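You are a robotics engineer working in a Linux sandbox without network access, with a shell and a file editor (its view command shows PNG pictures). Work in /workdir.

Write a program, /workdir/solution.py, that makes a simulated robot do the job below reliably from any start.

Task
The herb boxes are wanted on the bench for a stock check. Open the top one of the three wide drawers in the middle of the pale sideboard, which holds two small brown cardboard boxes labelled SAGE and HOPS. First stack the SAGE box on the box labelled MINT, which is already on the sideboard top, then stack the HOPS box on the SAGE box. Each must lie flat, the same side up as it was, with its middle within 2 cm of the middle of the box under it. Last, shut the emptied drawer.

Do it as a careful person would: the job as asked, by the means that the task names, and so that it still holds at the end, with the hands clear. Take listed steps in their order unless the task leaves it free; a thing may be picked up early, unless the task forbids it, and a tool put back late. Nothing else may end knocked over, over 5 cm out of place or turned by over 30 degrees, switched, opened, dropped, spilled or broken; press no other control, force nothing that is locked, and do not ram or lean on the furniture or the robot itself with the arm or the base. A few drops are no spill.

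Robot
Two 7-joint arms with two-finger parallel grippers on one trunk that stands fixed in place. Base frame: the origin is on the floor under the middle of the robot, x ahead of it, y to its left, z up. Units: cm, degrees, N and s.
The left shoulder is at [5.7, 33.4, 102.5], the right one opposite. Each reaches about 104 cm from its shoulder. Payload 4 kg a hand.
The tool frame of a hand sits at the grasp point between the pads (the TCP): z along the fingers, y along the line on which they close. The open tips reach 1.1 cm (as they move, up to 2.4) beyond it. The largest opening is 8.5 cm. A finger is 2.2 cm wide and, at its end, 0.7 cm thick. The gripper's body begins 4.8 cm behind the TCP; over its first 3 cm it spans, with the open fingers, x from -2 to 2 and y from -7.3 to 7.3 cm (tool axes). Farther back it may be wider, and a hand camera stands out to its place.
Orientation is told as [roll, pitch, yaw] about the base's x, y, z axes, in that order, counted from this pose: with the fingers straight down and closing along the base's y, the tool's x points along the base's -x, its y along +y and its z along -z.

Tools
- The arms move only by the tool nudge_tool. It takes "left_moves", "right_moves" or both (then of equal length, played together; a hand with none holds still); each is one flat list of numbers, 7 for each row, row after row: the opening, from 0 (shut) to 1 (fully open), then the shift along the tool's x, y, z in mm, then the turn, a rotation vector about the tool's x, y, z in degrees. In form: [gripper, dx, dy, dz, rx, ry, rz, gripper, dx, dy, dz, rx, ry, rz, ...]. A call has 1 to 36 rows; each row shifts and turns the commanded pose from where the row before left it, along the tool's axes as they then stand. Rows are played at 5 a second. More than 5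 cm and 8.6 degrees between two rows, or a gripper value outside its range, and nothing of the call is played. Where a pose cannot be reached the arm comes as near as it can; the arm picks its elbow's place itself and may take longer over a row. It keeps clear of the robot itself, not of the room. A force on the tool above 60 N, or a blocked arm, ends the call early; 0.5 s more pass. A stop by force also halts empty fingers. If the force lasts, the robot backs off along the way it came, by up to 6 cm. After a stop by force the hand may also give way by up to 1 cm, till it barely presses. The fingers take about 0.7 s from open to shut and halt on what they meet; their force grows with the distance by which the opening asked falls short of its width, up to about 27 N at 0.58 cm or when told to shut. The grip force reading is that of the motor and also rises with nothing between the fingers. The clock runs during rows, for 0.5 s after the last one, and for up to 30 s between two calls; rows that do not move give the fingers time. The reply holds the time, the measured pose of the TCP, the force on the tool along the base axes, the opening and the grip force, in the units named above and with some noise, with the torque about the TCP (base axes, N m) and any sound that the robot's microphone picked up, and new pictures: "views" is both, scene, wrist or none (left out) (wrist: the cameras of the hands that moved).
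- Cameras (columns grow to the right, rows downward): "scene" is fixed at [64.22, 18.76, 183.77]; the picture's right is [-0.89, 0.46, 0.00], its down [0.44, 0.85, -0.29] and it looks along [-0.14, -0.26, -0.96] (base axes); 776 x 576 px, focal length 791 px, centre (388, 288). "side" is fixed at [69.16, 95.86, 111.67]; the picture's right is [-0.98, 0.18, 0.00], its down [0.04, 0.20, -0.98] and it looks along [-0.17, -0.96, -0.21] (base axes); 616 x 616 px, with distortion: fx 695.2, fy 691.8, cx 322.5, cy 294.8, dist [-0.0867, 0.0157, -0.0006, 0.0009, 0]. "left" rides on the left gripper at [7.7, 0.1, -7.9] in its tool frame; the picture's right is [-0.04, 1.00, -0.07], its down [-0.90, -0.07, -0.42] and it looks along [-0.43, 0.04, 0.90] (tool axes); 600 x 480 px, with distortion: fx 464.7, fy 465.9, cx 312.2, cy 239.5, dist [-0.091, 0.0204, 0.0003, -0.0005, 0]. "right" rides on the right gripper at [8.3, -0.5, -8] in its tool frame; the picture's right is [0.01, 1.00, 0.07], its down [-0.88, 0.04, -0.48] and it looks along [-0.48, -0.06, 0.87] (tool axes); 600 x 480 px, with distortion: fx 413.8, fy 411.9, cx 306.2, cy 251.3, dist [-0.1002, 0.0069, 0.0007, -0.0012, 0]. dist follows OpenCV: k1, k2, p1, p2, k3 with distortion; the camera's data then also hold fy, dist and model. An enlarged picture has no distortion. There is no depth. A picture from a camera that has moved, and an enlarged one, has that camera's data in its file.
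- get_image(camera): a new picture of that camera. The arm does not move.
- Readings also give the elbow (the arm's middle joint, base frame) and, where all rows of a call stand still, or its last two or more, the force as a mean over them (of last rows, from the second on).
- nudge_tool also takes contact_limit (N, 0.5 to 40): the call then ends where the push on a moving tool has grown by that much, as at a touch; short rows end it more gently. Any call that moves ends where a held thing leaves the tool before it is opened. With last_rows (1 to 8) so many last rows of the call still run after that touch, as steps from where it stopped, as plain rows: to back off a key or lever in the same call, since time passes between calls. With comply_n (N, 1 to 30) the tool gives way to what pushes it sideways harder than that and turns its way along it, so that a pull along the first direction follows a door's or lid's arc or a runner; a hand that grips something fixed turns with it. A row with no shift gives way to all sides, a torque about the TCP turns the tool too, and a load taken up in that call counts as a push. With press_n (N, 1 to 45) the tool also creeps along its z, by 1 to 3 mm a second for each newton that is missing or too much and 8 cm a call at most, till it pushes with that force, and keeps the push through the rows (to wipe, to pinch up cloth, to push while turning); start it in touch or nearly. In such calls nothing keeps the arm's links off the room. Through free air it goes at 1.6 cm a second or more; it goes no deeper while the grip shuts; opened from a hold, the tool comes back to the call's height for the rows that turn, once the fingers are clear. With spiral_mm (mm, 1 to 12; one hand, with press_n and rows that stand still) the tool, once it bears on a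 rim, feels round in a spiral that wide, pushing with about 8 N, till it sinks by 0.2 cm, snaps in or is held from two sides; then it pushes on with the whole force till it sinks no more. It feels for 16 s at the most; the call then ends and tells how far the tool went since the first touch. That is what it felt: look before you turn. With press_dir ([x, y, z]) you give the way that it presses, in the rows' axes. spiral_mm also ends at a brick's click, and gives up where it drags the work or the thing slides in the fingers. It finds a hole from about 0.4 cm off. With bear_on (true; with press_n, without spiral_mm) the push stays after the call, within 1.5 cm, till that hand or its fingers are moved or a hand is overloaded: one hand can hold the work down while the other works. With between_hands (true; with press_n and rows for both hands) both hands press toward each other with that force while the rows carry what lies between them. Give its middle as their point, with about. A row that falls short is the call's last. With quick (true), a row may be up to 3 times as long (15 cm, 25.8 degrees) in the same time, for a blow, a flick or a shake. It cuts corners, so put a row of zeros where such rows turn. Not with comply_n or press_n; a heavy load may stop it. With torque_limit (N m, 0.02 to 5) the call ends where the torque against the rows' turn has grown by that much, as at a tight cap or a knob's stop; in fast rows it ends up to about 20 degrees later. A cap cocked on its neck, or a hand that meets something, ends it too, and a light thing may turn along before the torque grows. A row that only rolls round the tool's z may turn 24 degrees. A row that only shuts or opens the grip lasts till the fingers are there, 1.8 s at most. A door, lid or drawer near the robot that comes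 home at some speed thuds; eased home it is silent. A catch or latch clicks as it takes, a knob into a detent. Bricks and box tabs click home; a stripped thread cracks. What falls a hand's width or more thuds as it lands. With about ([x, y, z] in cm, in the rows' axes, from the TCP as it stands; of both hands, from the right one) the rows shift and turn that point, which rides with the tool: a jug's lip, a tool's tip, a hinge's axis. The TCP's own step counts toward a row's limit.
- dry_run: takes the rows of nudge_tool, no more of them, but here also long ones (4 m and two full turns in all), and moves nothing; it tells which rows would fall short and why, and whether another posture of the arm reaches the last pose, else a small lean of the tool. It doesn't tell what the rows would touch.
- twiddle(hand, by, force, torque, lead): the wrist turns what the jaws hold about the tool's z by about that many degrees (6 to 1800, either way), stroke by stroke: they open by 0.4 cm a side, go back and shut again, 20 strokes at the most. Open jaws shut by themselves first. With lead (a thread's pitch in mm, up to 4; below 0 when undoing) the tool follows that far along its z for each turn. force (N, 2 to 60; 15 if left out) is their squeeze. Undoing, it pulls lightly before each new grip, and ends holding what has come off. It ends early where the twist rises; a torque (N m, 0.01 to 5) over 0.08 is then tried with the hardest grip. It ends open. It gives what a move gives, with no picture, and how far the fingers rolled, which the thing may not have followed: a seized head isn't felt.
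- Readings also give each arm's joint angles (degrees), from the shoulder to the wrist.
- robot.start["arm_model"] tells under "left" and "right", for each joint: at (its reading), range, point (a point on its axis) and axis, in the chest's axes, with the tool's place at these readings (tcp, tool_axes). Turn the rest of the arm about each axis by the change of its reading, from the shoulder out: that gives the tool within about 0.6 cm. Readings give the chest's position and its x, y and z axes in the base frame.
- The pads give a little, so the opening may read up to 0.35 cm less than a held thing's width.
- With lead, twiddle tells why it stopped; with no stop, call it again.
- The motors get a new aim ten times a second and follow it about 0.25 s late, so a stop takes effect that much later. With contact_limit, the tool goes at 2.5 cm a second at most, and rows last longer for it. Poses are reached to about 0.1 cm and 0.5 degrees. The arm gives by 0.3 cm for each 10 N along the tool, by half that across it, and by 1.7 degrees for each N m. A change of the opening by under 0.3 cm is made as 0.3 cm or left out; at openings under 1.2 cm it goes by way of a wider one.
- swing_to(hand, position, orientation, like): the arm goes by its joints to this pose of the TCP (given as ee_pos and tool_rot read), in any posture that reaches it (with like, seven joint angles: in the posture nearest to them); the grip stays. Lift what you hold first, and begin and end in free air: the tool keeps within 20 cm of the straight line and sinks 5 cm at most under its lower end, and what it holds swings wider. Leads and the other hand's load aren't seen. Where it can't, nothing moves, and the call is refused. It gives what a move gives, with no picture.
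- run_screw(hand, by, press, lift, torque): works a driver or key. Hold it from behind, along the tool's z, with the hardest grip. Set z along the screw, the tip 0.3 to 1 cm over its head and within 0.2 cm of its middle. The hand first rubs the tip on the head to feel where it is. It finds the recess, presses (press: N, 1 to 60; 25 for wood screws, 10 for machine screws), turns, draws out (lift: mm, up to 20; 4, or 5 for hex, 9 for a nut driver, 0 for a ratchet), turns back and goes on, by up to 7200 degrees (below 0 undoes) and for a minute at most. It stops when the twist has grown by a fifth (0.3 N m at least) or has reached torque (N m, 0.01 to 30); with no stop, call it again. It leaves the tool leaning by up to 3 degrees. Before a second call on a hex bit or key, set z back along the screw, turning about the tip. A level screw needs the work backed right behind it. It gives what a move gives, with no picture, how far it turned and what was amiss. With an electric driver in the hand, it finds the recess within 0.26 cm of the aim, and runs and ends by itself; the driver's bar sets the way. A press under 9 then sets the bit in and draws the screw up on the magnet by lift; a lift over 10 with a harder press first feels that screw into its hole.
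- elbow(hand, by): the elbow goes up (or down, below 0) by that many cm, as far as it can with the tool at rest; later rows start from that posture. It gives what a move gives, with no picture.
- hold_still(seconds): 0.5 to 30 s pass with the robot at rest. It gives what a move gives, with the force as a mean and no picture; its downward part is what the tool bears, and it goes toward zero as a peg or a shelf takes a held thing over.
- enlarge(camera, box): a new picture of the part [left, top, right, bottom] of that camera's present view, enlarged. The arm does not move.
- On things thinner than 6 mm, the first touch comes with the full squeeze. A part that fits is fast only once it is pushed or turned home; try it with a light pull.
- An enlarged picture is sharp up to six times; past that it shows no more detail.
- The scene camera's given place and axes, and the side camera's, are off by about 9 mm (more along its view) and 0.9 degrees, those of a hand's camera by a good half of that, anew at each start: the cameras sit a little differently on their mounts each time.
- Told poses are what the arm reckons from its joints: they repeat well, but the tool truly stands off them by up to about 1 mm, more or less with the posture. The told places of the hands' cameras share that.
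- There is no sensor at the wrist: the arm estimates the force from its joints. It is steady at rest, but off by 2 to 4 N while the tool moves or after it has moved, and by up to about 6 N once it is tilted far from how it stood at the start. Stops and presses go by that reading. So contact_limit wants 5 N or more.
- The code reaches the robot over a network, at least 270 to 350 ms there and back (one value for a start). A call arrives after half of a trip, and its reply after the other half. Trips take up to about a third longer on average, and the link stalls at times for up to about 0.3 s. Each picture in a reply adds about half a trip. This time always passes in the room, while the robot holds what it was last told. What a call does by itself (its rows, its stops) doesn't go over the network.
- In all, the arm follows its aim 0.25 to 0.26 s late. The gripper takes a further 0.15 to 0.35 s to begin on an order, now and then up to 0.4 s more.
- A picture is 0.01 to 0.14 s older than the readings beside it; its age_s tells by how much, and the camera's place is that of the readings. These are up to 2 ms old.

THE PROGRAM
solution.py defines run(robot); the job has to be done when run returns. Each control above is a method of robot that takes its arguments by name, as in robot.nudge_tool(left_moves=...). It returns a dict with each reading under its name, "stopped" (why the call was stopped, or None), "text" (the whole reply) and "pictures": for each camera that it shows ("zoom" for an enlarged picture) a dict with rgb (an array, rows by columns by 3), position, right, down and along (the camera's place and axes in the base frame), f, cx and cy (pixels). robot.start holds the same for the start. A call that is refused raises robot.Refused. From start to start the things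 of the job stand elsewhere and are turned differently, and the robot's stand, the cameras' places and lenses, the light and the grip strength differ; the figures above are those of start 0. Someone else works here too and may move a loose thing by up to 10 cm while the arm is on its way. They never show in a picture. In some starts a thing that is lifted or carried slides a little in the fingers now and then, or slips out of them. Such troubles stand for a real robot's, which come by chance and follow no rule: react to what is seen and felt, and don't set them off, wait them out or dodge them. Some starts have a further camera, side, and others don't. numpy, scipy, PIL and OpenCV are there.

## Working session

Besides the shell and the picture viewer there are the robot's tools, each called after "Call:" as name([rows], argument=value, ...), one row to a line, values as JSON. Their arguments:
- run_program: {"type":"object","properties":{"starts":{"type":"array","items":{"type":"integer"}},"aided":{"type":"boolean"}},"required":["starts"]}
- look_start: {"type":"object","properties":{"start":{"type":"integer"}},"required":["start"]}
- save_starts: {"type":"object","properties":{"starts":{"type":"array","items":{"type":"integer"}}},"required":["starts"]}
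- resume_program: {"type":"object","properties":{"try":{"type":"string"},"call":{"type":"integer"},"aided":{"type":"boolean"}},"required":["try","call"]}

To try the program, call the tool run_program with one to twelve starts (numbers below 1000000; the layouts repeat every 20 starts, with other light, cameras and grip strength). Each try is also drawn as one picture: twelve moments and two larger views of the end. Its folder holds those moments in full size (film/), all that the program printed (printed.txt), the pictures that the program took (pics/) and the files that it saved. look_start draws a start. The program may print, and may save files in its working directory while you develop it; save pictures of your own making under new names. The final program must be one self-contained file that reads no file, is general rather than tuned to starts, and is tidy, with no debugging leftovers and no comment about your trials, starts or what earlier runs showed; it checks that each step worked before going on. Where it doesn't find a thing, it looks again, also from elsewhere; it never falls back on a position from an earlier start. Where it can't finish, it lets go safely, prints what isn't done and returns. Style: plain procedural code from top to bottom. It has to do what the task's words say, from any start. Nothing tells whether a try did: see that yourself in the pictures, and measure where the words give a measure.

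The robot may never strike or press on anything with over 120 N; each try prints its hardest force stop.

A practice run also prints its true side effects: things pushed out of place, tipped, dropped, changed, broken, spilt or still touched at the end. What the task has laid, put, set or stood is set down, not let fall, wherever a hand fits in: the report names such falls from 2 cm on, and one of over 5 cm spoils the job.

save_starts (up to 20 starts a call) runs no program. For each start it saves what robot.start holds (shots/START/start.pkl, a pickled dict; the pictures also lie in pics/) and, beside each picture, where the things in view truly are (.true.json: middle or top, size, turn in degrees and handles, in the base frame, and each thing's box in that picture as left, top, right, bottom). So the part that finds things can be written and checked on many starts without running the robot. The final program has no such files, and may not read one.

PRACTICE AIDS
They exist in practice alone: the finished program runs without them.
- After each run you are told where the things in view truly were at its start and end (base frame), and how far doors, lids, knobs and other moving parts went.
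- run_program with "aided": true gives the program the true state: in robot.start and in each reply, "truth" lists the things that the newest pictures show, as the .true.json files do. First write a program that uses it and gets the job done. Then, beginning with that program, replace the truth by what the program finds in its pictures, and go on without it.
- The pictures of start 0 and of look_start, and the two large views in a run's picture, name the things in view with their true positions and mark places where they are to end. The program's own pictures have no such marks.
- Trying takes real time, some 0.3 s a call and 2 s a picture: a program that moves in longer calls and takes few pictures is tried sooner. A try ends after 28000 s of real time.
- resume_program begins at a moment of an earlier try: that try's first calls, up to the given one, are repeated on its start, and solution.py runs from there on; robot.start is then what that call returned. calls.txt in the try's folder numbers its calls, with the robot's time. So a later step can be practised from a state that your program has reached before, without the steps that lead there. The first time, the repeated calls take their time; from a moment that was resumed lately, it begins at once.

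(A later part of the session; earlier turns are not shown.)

Call:
run_program(starts=[150,151,152,153,154,155,156,157,158,159])

```text
start 150: the program ran to its end; ended at 284 s after 108 calls; force stops 0; side effects: none; picture: runs/034_start150/film.png
truly, at the start (base frame, cm): top sideboard drawer middle [68.9, 0.8, 68.0], slid to 5.0 (shut 0.0, open 34.8); dried herb box middle [74.9, 9.9, 63.8], turned -165.0 degrees; dried herb box middle [67.7, 1.2, 88.3], turned 58.0 degrees; dried herb box middle [72.8, -9.9, 63.8], turned -82.0 degrees; left hot plate heat dial middle [62.4, -21.3, 90.6], turned to 210.0 degrees (shut 210.0, open 0.0); right hot plate heat dial middle [60.4, -44.2, 90.6], turned to 210.0 degrees (shut 210.0, open 0.0); hot plate middle [75.5, -33.9, 90.5], turned -95.0 degrees
truly, at the end (base frame, cm): top sideboard drawer middle [73.8, 0.4, 68.0], slid to -0.0 (shut 0.0, open 34.8); dried herb box middle [67.6, 1.1, 92.3], turned -121.0 degrees; dried herb box middle [67.7, 1.2, 88.3], turned 59.0 degrees; dried herb box middle [67.6, 1.3, 96.3], turned 29.0 degrees; left hot plate heat dial middle [62.4, -21.3, 90.6], turned to 210.0 degrees (shut 210.0, open 0.0)
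truly, parts that move: top sideboard drawer slides from 0 (shut) to 348 (open) mm: 50 at the start, -0 to 331.5 on the way, -0 at the end; left hot plate heat dial turns from 210 (shut) to 0 (open) degrees: 210 at the start, 210 to 210 on the way, 210 at the end; right hot plate heat dial turns from 210 (shut) to 0 (open) degrees: 210 at the start, 210 to 210 on the way, 210 at the end; corks drawer slides from 0 (shut) to 125 (open) mm: 0 at the start, 0 to 0 on the way, 0 at the end; vials drawer slides from 0 (shut) to 125 (open) mm: 0 at the start, 0 to 0 on the way, 0 at the end; caps drawer slides from 0 (shut) to 125 (open) mm: 0 at the start, 0 to 0 on the way, 0 at the end; droppers drawer slides from 0 (shut) to 125 (open) mm: 0 at the start, 0 to 0 on the way, 0 at the end; mint drawer slides from 0 (shut) to 125 (open) mm: 0 at the start, 0 to 0 on the way, 0 at the end
Done: SAGE is on MINT, HOPS is on SAGE and the drawer is shut.

start 151: the program ran to its end; ended at 402 s after 137 calls; force stops 0; side effects: none; picture: runs/034_start151/film.png
truly, at the start (base frame, cm): top sideboard drawer middle [76.3, -0.3, 67.5], slid to 0.0 (shut 0.0, open 34.8); dried herb box middle [71.5, 8.7, 87.8], turned -180.0 degrees; left hot plate heat dial middle [64.6, -21.8, 90.1], turned to 210.0 degrees (shut 210.0, open 0.0); right hot plate heat dial middle [62.4, -44.7, 90.1], turned to 210.0 degrees (shut 210.0, open 0.0)
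truly, at the end (base frame, cm): top sideboard drawer middle [76.3, -0.3, 67.5], slid to -0.0 (shut 0.0, open 34.8); dried herb box middle [71.5, 8.8, 91.8], turned -180.0 degrees; dried herb box middle [71.5, 8.7, 87.8], turned -180.0 degrees; dried herb box middle [71.4, 8.8, 95.8], turned -180.0 degrees; left hot plate heat dial middle [64.6, -21.8, 90.1], turned to 210.0 degrees (shut 210.0, open 0.0)
truly, parts that move: top sideboard drawer slides from 0 (shut) to 348 (open) mm: 0 at the start, 0 to 330.6 on the way, -0 at the end; left hot plate heat dial turns from 210 (shut) to 0 (open) degrees: 210 at the start, 210 to 210 on the way, 210 at the end; right hot plate heat dial turns from 210 (shut) to 0 (open) degrees: 210 at the start, 210 to 210 on the way, 210 at the end; corks drawer slides from 0 (shut) to 125 (open) mm: 0 at the start, 0 to 0 on the way, 0 at the end; vials drawer slides from 0 (shut) to 125 (open) mm: 0 at the start, 0 to 0 on the way, 0 at the end; caps drawer slides from 0 (shut) to 125 (open) mm: 0 at the start, 0 to 0 on the way, 0 at the end; mint drawer slides from 0 (shut) to 125 (open) mm: 0 at the start, 0 to 0 on the way, 0 at the end; middle sideboard drawer slides from 0 (shut) to 348 (open) mm: 0 at the start, 0 to 0 on the way, 0 at the end
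Done: SAGE is on MINT, HOPS is on SAGE and the drawer is shut.

start 152: the program ran to its end; ended at 266 s after 92 calls; force stops 0; side effects: none; picture: runs/034_start152/film.png
truly, at the start (base frame, cm): top sideboard drawer middle [75.7, 0.3, 68.5], slid to 6.41 (shut 0.0, open 34.8); dried herb box middle [83.2, 8.1, 64.4], turned 152.0 degrees; dried herb box middle [77.9, 1.2, 88.8], turned -4.0 degrees; dried herb box middle [87.3, -7.8, 64.4], turned 135.0 degrees; left hot plate heat dial middle [72.8, -22.3, 91.1], turned to 210.0 degrees (shut 210.0, open 0.0)
truly, at the end (base frame, cm): top sideboard drawer middle [82.1, 0.4, 68.5], slid to -0.0 (shut 0.0, open 34.8); dried herb box middle [78.0, 1.0, 92.8], turned 42.0 degrees; dried herb box middle [78.0, 1.1, 88.8], turned -4.0 degrees; dried herb box middle [78.0, 1.0, 96.8], turned 177.0 degrees; right hot plate heat dial middle [73.2, -45.3, 91.1], turned to 210.0 degrees (shut 210.0, open 0.0); left hot plate heat dial middle [72.8, -22.3, 91.1], turned to 210.0 degrees (shut 210.0, open 0.0)
truly, parts that move: top sideboard drawer slides from 0 (shut) to 348 (open) mm: 64.1 at the start, -0 to 337.6 on the way, -0 at the end; left hot plate heat dial turns from 210 (shut) to 0 (open) degrees: 210 at the start, 210 to 210 on the way, 210 at the end; corks drawer slides from 0 (shut) to 125 (open) mm: 0 at the start, 0 to 0 on the way, 0 at the end; vials drawer slides from 0 (shut) to 125 (open) mm: 0 at the start, 0 to 0 on the way, 0 at the end; caps drawer slides from 0 (shut) to 125 (open) mm: 0 at the start, 0 to 0 on the way, 0 at the end; droppers drawer slides from 0 (shut) to 125 (open) mm: 0 at the start, 0 to 0 on the way, 0 at the end; mint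 drawer slides from 0 (shut) to 125 (open) mm: 0 at the start, 0 to 0 on the way, 0 at the end; tins drawer slides from 0 (shut) to 125 (open) mm: 0 at the start, 0 to 0 on the way, 0 at the end
Done: SAGE is on MINT, HOPS is on SAGE and the drawer is shut.

start 153: the program ran to its end; ended at 278 s after 95 calls; force stops 0; side effects: none; picture: runs/034_start153/film.png
truly, at the start (base frame, cm): top sideboard drawer middle [76.6, 1.6, 67.7], slid to 6.79 (shut 0.0, open 34.8); dried herb box middle [92.2, 8.3, 63.5], turned -87.0 degrees; dried herb box middle [75.2, 5.1, 88.0], turned 19.0 degrees; dried herb box middle [73.5, 3.7, 63.5], turned -43.0 degrees
truly, at the end (base frame, cm): top sideboard drawer middle [83.4, 2.0, 67.7], slid to -0.0 (shut 0.0, open 34.8); dried herb box middle [75.3, 5.0, 92.0], turned -160.0 degrees; dried herb box middle [75.2, 5.1, 88.0], turned 19.0 degrees; dried herb box middle [75.2, 5.0, 96.0], turned 170.0 degrees; right hot plate heat dial middle [76.5, -44.0, 90.3], turned to 210.0 degrees (shut 210.0, open 0.0); left hot plate heat dial middle [75.2, -21.1, 90.3], turned to 210.0 degrees (shut 210.0, open 0.0); hot plate middle [89.9, -31.7, 90.2], turned -87.0 degrees
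truly, parts that move: top sideboard drawer slides from 0 (shut) to 348 (open) mm: 67.9 at the start, -0 to 334.6 on the way, -0 at the end; right hot plate heat dial turns from 210 (shut) to 0 (open) degrees: 210 at the start, 210 to 210 on the way, 210 at the end; left hot plate heat dial turns from 210 (shut) to 0 (open) degrees: 210 at the start, 210 to 210 on the way, 210 at the end; corks drawer slides from 0 (shut) to 125 (open) mm: 0 at the start, 0 to 0 on the way, 0 at the end; vials drawer slides from 0 (shut) to 125 (open) mm: 0 at the start, 0 to 0 on the way, 0 at the end; caps drawer slides from 0 (shut) to 125 (open) mm: 0 at the start, 0 to 0 on the way, 0 at the end; droppers drawer slides from 0 (shut) to 125 (open) mm: 0 at the start, 0 to 0 on the way, 0 at the end; middle sideboard drawer slides from 0 (shut) to 348 (open) mm: 0 at the start, 0 to 0 on the way, 0 at the end
Done: SAGE is on MINT, HOPS is on SAGE and the drawer is shut.

start 154: the program ran to its end; ended at 298 s after 100 calls; force stops 0; side effects: none; picture: runs/034_start154/film.png
truly, at the start (base frame, cm): top sideboard drawer middle [78.4, -5.6, 68.4], slid to 6.35 (shut 0.0, open 34.8); dried herb box middle [75.5, 6.6, 64.3], turned -177.0 degrees; dried herb box middle [71.7, -3.5, 88.7], turned -72.0 degrees; left hot plate heat dial middle [72.7, -27.6, 91.1], turned to 210.0 degrees (shut 210.0, open 0.0)
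truly, at the end (base frame, cm): top sideboard drawer middle [84.7, -6.3, 68.4], slid to -0.0 (shut 0.0, open 34.8); dried herb box middle [71.7, -3.4, 92.7], turned 108.0 degrees; dried herb box middle [71.7, -3.5, 88.7], turned -72.0 degrees; dried herb box middle [71.7, -3.3, 96.7], turned 138.0 degrees; left hot plate heat dial middle [72.7, -27.6, 91.1], turned to 210.0 degrees (shut 210.0, open 0.0)
truly, parts that move: top sideboard drawer slides from 0 (shut) to 348 (open) mm: 63.5 at the start, -0 to 332.8 on the way, -0 at the end; left hot plate heat dial turns from 210 (shut) to 0 (open) degrees: 210 at the start, 210 to 210 on the way, 210 at the end; corks drawer slides from 0 (shut) to 125 (open) mm: 0 at the start, 0 to 0 on the way, 0 at the end; middle sideboard drawer slides from 0 (shut) to 348 (open) mm: 0 at the start, 0 to 0 on the way, 0 at the end; left sideboard door turns from 0 (shut) to 108 (open) degrees: 0 at the start, 0 to 0 on the way, 0 at the end; right sideboard door turns from 0 (shut) to 108 (open) degrees: 0 at the start, 0 to 0 on the way, 0 at the end
Done: SAGE is on MINT, HOPS is on SAGE and the drawer is shut.

start 155: the program ran to its end; ended at 301 s after 102 calls; force stops 0; side effects: none; picture: runs/034_start155/film.png
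truly, at the start (base frame, cm): top sideboard drawer middle [77.4, -2.3, 66.8], slid to 5.13 (shut 0.0, open 34.8); dried herb box middle [73.2, -6.7, 87.1], turned -21.0 degrees; dried herb box middle [84.1, -9.6, 62.6], turned -159.0 degrees; left hot plate heat dial middle [71.8, -24.5, 89.4], turned to 210.0 degrees (shut 210.0, open 0.0); right hot plate heat dial middle [70.6, -47.5, 89.4], turned to 210.0 degrees (shut 210.0, open 0.0); hot plate middle [85.3, -36.7, 89.3], turned -93.0 degrees
truly, at the end (base frame, cm): top sideboard drawer middle [82.5, -2.5, 66.8], slid to -0.0 (shut 0.0, open 34.8); dried herb box middle [73.2, -6.6, 91.1], turned 159.0 degrees; dried herb box middle [73.2, -6.7, 87.1], turned -21.0 degrees; dried herb box middle [73.1, -6.5, 95.1], turned -21.0 degrees; left hot plate heat dial middle [71.8, -24.5, 89.4], turned to 210.0 degrees (shut 210.0, open 0.0)
truly, parts that move: top sideboard drawer slides from 0 (shut) to 348 (open) mm: 51.3 at the start, -0 to 329.4 on the way, -0 at the end; left hot plate heat dial turns from 210 (shut) to 0 (open) degrees: 210 at the start, 210 to 210 on the way, 210 at the end; right hot plate heat dial turns from 210 (shut) to 0 (open) degrees: 210 at the start, 210 to 210 on the way, 210 at the end; corks drawer slides from 0 (shut) to 125 (open) mm: 0 at the start, 0 to 0 on the way, 0 at the end; vials drawer slides from 0 (shut) to 125 (open) mm: 0 at the start, 0 to 0 on the way, 0 at the end; caps drawer slides from 0 (shut) to 125 (open) mm: 0 at the start, 0 to 0 on the way, 0 at the end; mint drawer slides from 0 (shut) to 125 (open) mm: 0 at the start, 0 to 0 on the way, 0 at the end; middle sideboard drawer slides from 0 (shut) to 348 (open) mm: 0 at the start, 0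 to 0 on the way, 0 at the end
Done: SAGE is on MINT, HOPS is on SAGE and the drawer is shut.

start 156: the program ran to its end; ended at 265 s after 88 calls; force stops 0; side effects: none; picture: runs/034_start156/film.png
truly, at the start (base frame, cm): top sideboard drawer middle [78.6, -4.6, 66.7], slid to 0.0 (shut 0.0, open 34.8); dried herb box middle [66.9, -7.5, 87.0], turned -37.0 degrees; left hot plate heat dial middle [70.7, -27.8, 89.4], turned to 210.0 degrees (shut 210.0, open 0.0)
truly, at the end (base frame, cm): top sideboard drawer middle [78.6, -4.6, 66.7], slid to -0.0 (shut 0.0, open 34.8); dried herb box middle [66.9, -7.6, 91.0], turned -67.0 degrees; dried herb box middle [66.9, -7.5, 87.0], turned -37.0 degrees; dried herb box middle [66.6, -7.7, 95.0], turned -66.0 degrees; right hot plate heat dial middle [72.4, -50.7, 89.4], turned to 210.0 degrees (shut 210.0, open 0.0); left hot plate heat dial middle [70.7, -27.8, 89.4], turned to 210.0 degrees (shut 210.0, open 0.0); hot plate middle [85.6, -38.2, 89.3], turned -86.0 degrees
truly, parts that move: top sideboard drawer slides from 0 (shut) to 348 (open) mm: 0 at the start, 0 to 341.3 on the way, -0 at the end; left hot plate heat dial turns from 210 (shut) to 0 (open) degrees: 210 at the start, 210 to 210 on the way, 210 at the end; right hot plate heat dial turns from 210 (shut) to 0 (open) degrees: 210 at the start, 210 to 210 on the way, 210 at the end; corks drawer slides from 0 (shut) to 125 (open) mm: 0 at the start, 0 to 0 on the way, 0 at the end; vials drawer slides from 0 (shut) to 125 (open) mm: 0 at the start, 0 to 0 on the way, 0 at the end; mint drawer slides from 0 (shut) to 125 (open) mm: 0 at the start, 0 to 0 on the way, 0 at the end; middle sideboard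 drawer slides from 0 (shut) to 348 (open) mm: 0 at the start, 0 to 0 on the way, 0 at the end; left sideboard door turns from 0 (shut) to 108 (open) degrees: 0 at the start, 0 to 0 on the way, 0 at the end
Done: SAGE is on MINT, HOPS is on SAGE and the drawer is shut.

start 157: the program ran to its end; ended at 431 s after 158 calls; force stops 0; side effects: none; picture: runs/034_start157/film.png
truly, at the start (base frame, cm): top sideboard drawer middle [82.6, -13.5, 68.0], slid to 2.59 (shut 0.0, open 34.8); dried herb box middle [76.1, -16.7, 88.3], turned -163.0 degrees; left hot plate heat dial middle [72.9, -34.9, 90.6], turned to 210.0 degrees (shut 210.0, open 0.0)
truly, at the end (base frame, cm): top sideboard drawer middle [85.2, -13.8, 68.0], slid to -0.0 (shut 0.0, open 34.8); dried herb box middle [75.9, -16.7, 92.3], turned -164.0 degrees; dried herb box middle [76.0, -16.7, 88.3], turned -163.0 degrees; dried herb box middle [75.8, -16.7, 96.3], turned 16.0 degrees; left hot plate heat dial middle [72.9, -34.9, 90.6], turned to 210.0 degrees (shut 210.0, open 0.0)
truly, parts that move: top sideboard drawer slides from 0 (shut) to 348 (open) mm: 25.9 at the start, -0 to 335 on the way, -0 at the end; left hot plate heat dial turns from 210 (shut) to 0 (open) degrees: 210 at the start, 210 to 210 on the way, 210 at the end; corks drawer slides from 0 (shut) to 125 (open) mm: 0 at the start, 0 to 0 on the way, 0 at the end; vials drawer slides from 0 (shut) to 125 (open) mm: 0 at the start, 0 to 0 on the way, 0 at the end; caps drawer slides from 0 (shut) to 125 (open) mm: 0 at the start, 0 to 0 on the way, 0 at the end; mint drawer slides from 0 (shut) to 125 (open) mm: 0 at the start, 0 to 0 on the way, 0 at the end; right hot plate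 heat dial turns from 210 (shut) to 0 (open) degrees: 210 at the start, 210 to 210 on the way, 210 at the end; droppers drawer slides from 0 (shut) to 125 (open) mm: 0 at the start, 0 to 0 on the way, 0 at the end
Done: SAGE is on MINT, HOPS is on SAGE and the drawer is shut.

start 158: the program ran to its end; ended at 706 s after 221 calls; force stops 0; side effects: none; picture: runs/034_start158/film.png
truly, at the start (base frame, cm): top sideboard drawer middle [89.9, -0.1, 67.3], slid to 0.0 (shut 0.0, open 34.8); dried herb box middle [95.1, -4.5, 87.6], turned 168.0 degrees
truly, at the end (base frame, cm): top sideboard drawer middle [89.9, -0.1, 67.3], slid to -0.0 (shut 0.0, open 34.8); dried herb box middle [95.2, -4.3, 91.6], turned 19.0 degrees; dried herb box middle [95.2, -4.5, 87.6], turned 169.0 degrees; dried herb box middle [94.8, -4.2, 95.6], turned 3.0 degrees; left hot plate heat dial middle [80.4, -22.6, 89.9], turned to 210.0 degrees (shut 210.0, open 0.0)
truly, parts that move: top sideboard drawer slides from 0 (shut) to 348 (open) mm: 0 at the start, 0 to 334.3 on the way, -0 at the end; left hot plate heat dial turns from 210 (shut) to 0 (open) degrees: 210 at the start, 210 to 210 on the way, 210 at the end; corks drawer slides from 0 (shut) to 125 (open) mm: 0 at the start, 0 to 0 on the way, 0 at the end; vials drawer slides from 0 (shut) to 125 (open) mm: 0 at the start, 0 to 0 on the way, 0 at the end; caps drawer slides from 0 (shut) to 125 (open) mm: 0 at the start, 0 to 0 on the way, 0 at the end; mint drawer slides from 0 (shut) to 125 (open) mm: 0 at the start, 0 to 0 on the way, 0 at the end; right hot plate heat dial turns from 210 (shut) to 0 (open) degrees: 210 at the start, 210 to 210 on the way, 210 at the end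; middle sideboard drawer slides from 0 (shut) to 348 (open) mm: 0 at the start, 0 to 0 on the way, 0 at the end
Done: SAGE is on MINT, HOPS is on SAGE and the drawer is shut.

start 159: the program ran to its end; ended at 267 s after 89 calls; force stops 0; side effects: none; picture: runs/034_start159/film.png
truly, at the start (base frame, cm): top sideboard drawer middle [83.1, -7.2, 67.9], slid to 0.0 (shut 0.0, open 34.8); dried herb box middle [78.4, -3.4, 88.2], turned -143.0 degrees; left hot plate heat dial middle [74.3, -30.0, 90.5], turned to 210.0 degrees (shut 210.0, open 0.0)
truly, at the end (base frame, cm): top sideboard drawer middle [83.1, -7.2, 67.9], slid to -0.0 (shut 0.0, open 34.8); dried herb box middle [78.6, -3.4, 92.2], turned 82.0 degrees; dried herb box middle [78.5, -3.5, 88.2], turned -143.0 degrees; dried herb box middle [78.4, -3.4, 96.2], turned -99.0 degrees; left hot plate heat dial middle [74.3, -30.0, 90.5], turned to 210.0 degrees (shut 210.0, open 0.0)
truly, parts that move: top sideboard drawer slides from 0 (shut) to 348 (open) mm: 0 at the start, 0 to 335.2 on the way, -0 at the end; left hot plate heat dial turns from 210 (shut) to 0 (open) degrees: 210 at the start, 210 to 210 on the way, 210 at the end; corks drawer slides from 0 (shut) to 125 (open) mm: 0 at the start, 0 to 0 on the way, 0 at the end; vials drawer slides from 0 (shut) to 125 (open) mm: 0 at the start, 0 to 0 on the way, 0 at the end; caps drawer slides from 0 (shut) to 125 (open) mm: 0 at the start, 0 to 0 on the way, 0 at the end; middle sideboard drawer slides from 0 (shut) to 348 (open) mm: 0 at the start, 0 to 0 on the way, 0 at the end; left sideboard door turns from 0 (shut) to 108 (open) degrees: 0 at the start, 0 to 0 on the way, 0 at the end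; right hot plate heat dial turns from 210 (shut) to 0 (open) degrees: 210 at the start, 210 to 210 on the way, 210 at the end
Done: SAGE is on MINT, HOPS is on SAGE and the drawer is shut.
```

```bash
cd /workdir && cmp solution.py runs/034_start159/solution.py && echo same; python3 - <<'E'
import cv2,numpy as np,glob
ims=[]
for s in range(150,160):
    f=sorted(glob.glob(f'runs/034_start{s}/pics/*_zoom.png'))[-1]
    im=cv2.resize(cv2.imread(f),(200,200),interpolation=cv2.INTER_AREA); cv2.putText(im,str(s),(5,22),0,0.7,(0,255,255),2); ims.append(im)
cv2.imwrite('/tmp/ends3.png',np.vstack([np.hstack(ims[:5]),np.hstack(ims[5:])]))
def seq(s,a=8,b=None):
    fs=sorted(glob.glob(f'runs/034_start{s}/pics/*.png'))
    return [f for f in fs if not f.split('/')[-1].startswith('000')][a:b]
def sheet(name,starts,w,n):
    t=[]
    for s in starts:
        for f in seq(s,10,-5):
            im=cv2.resize(cv2.imread(f),(w,w*4//5),interpolation=cv2.INTER_AREA); cv2.putText(im,f'{s}:'+f.split('/')[-1][:5],(3,15),0,0.5,(0,255,255),1); t.append(im)
        while len(t)%n: t.append(np.zeros_like(t[0]))
    cv2.imwrite(f'/tmp/{name}.png',np.vstack([np.hstack(t[i:i+n]) for i in range(0,len(t),n)]))
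for s in (152,153,154,155,156,159): print(s,' '.join(f.split('/')[-1][:5] for f in seq(s,10,-3)))
sheet('sC',[150,151,157],145,11)
sheet('sD',[158],170,9)
E
```

```text
same
152 050_l 051_z 056_l 066_z 075_l 076_z 081_l 091_z 100_l 101_z
153 041_l 053_l 056_l 057_z 061_l 071_z 080_l 081_z 086_l 096_z 105_l 106_z
154 042_r 054_r 057_r 058_z 062_r 072_z 074_z 085_r 086_z 091_r 100_z 110_r 111_z
155 051_r 052_z 065_r 066_z 072_r 082_z 092_r 093_z 097_r 106_z 115_r 116_z
156 047_l 048_z 053_l 063_z 071_l 072_z 077_l 087_z 096_l 097_z
159 051_r 052_z 057_r 067_z 075_r 076_z 080_r 090_z 098_r 099_z
```

View /tmp/ends3.png

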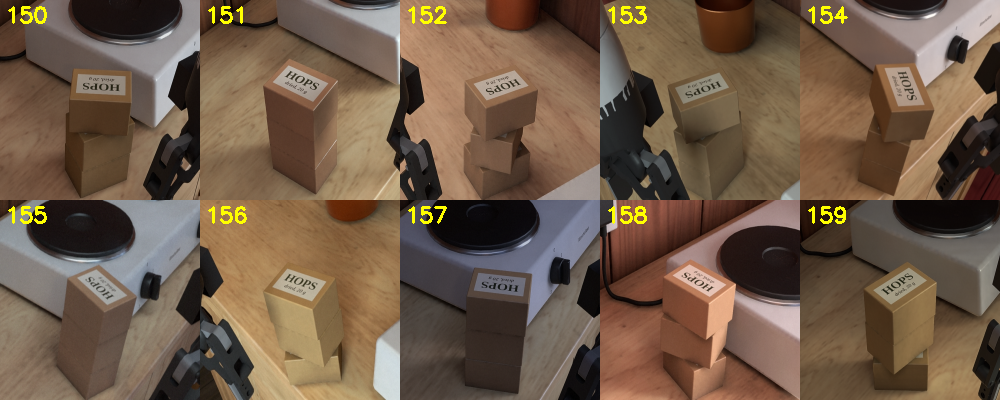

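View /tmp/sC.png

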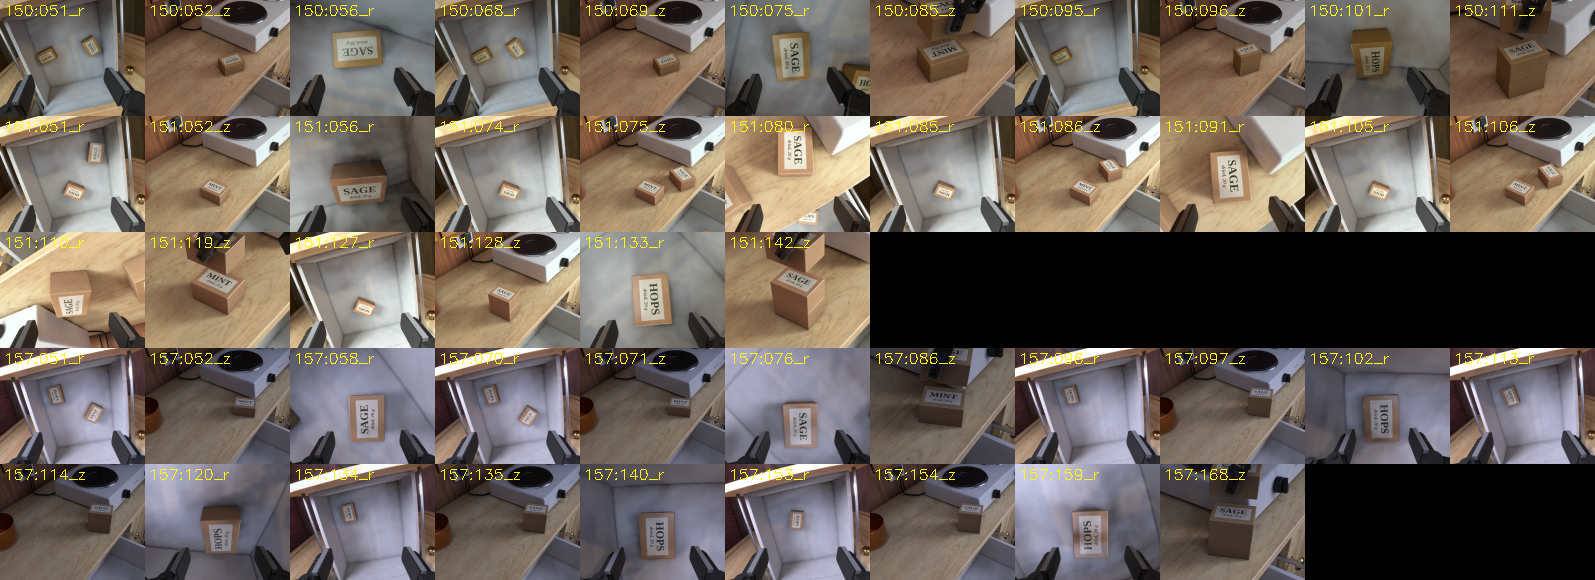

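View /tmp/sD.png

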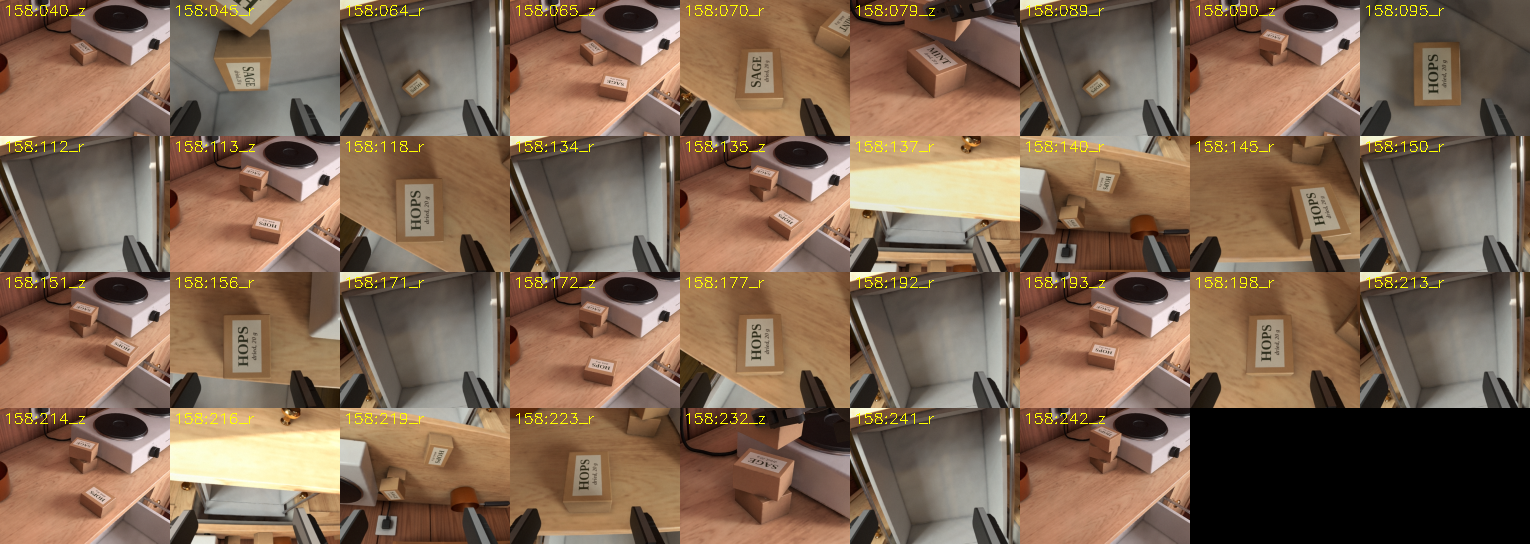

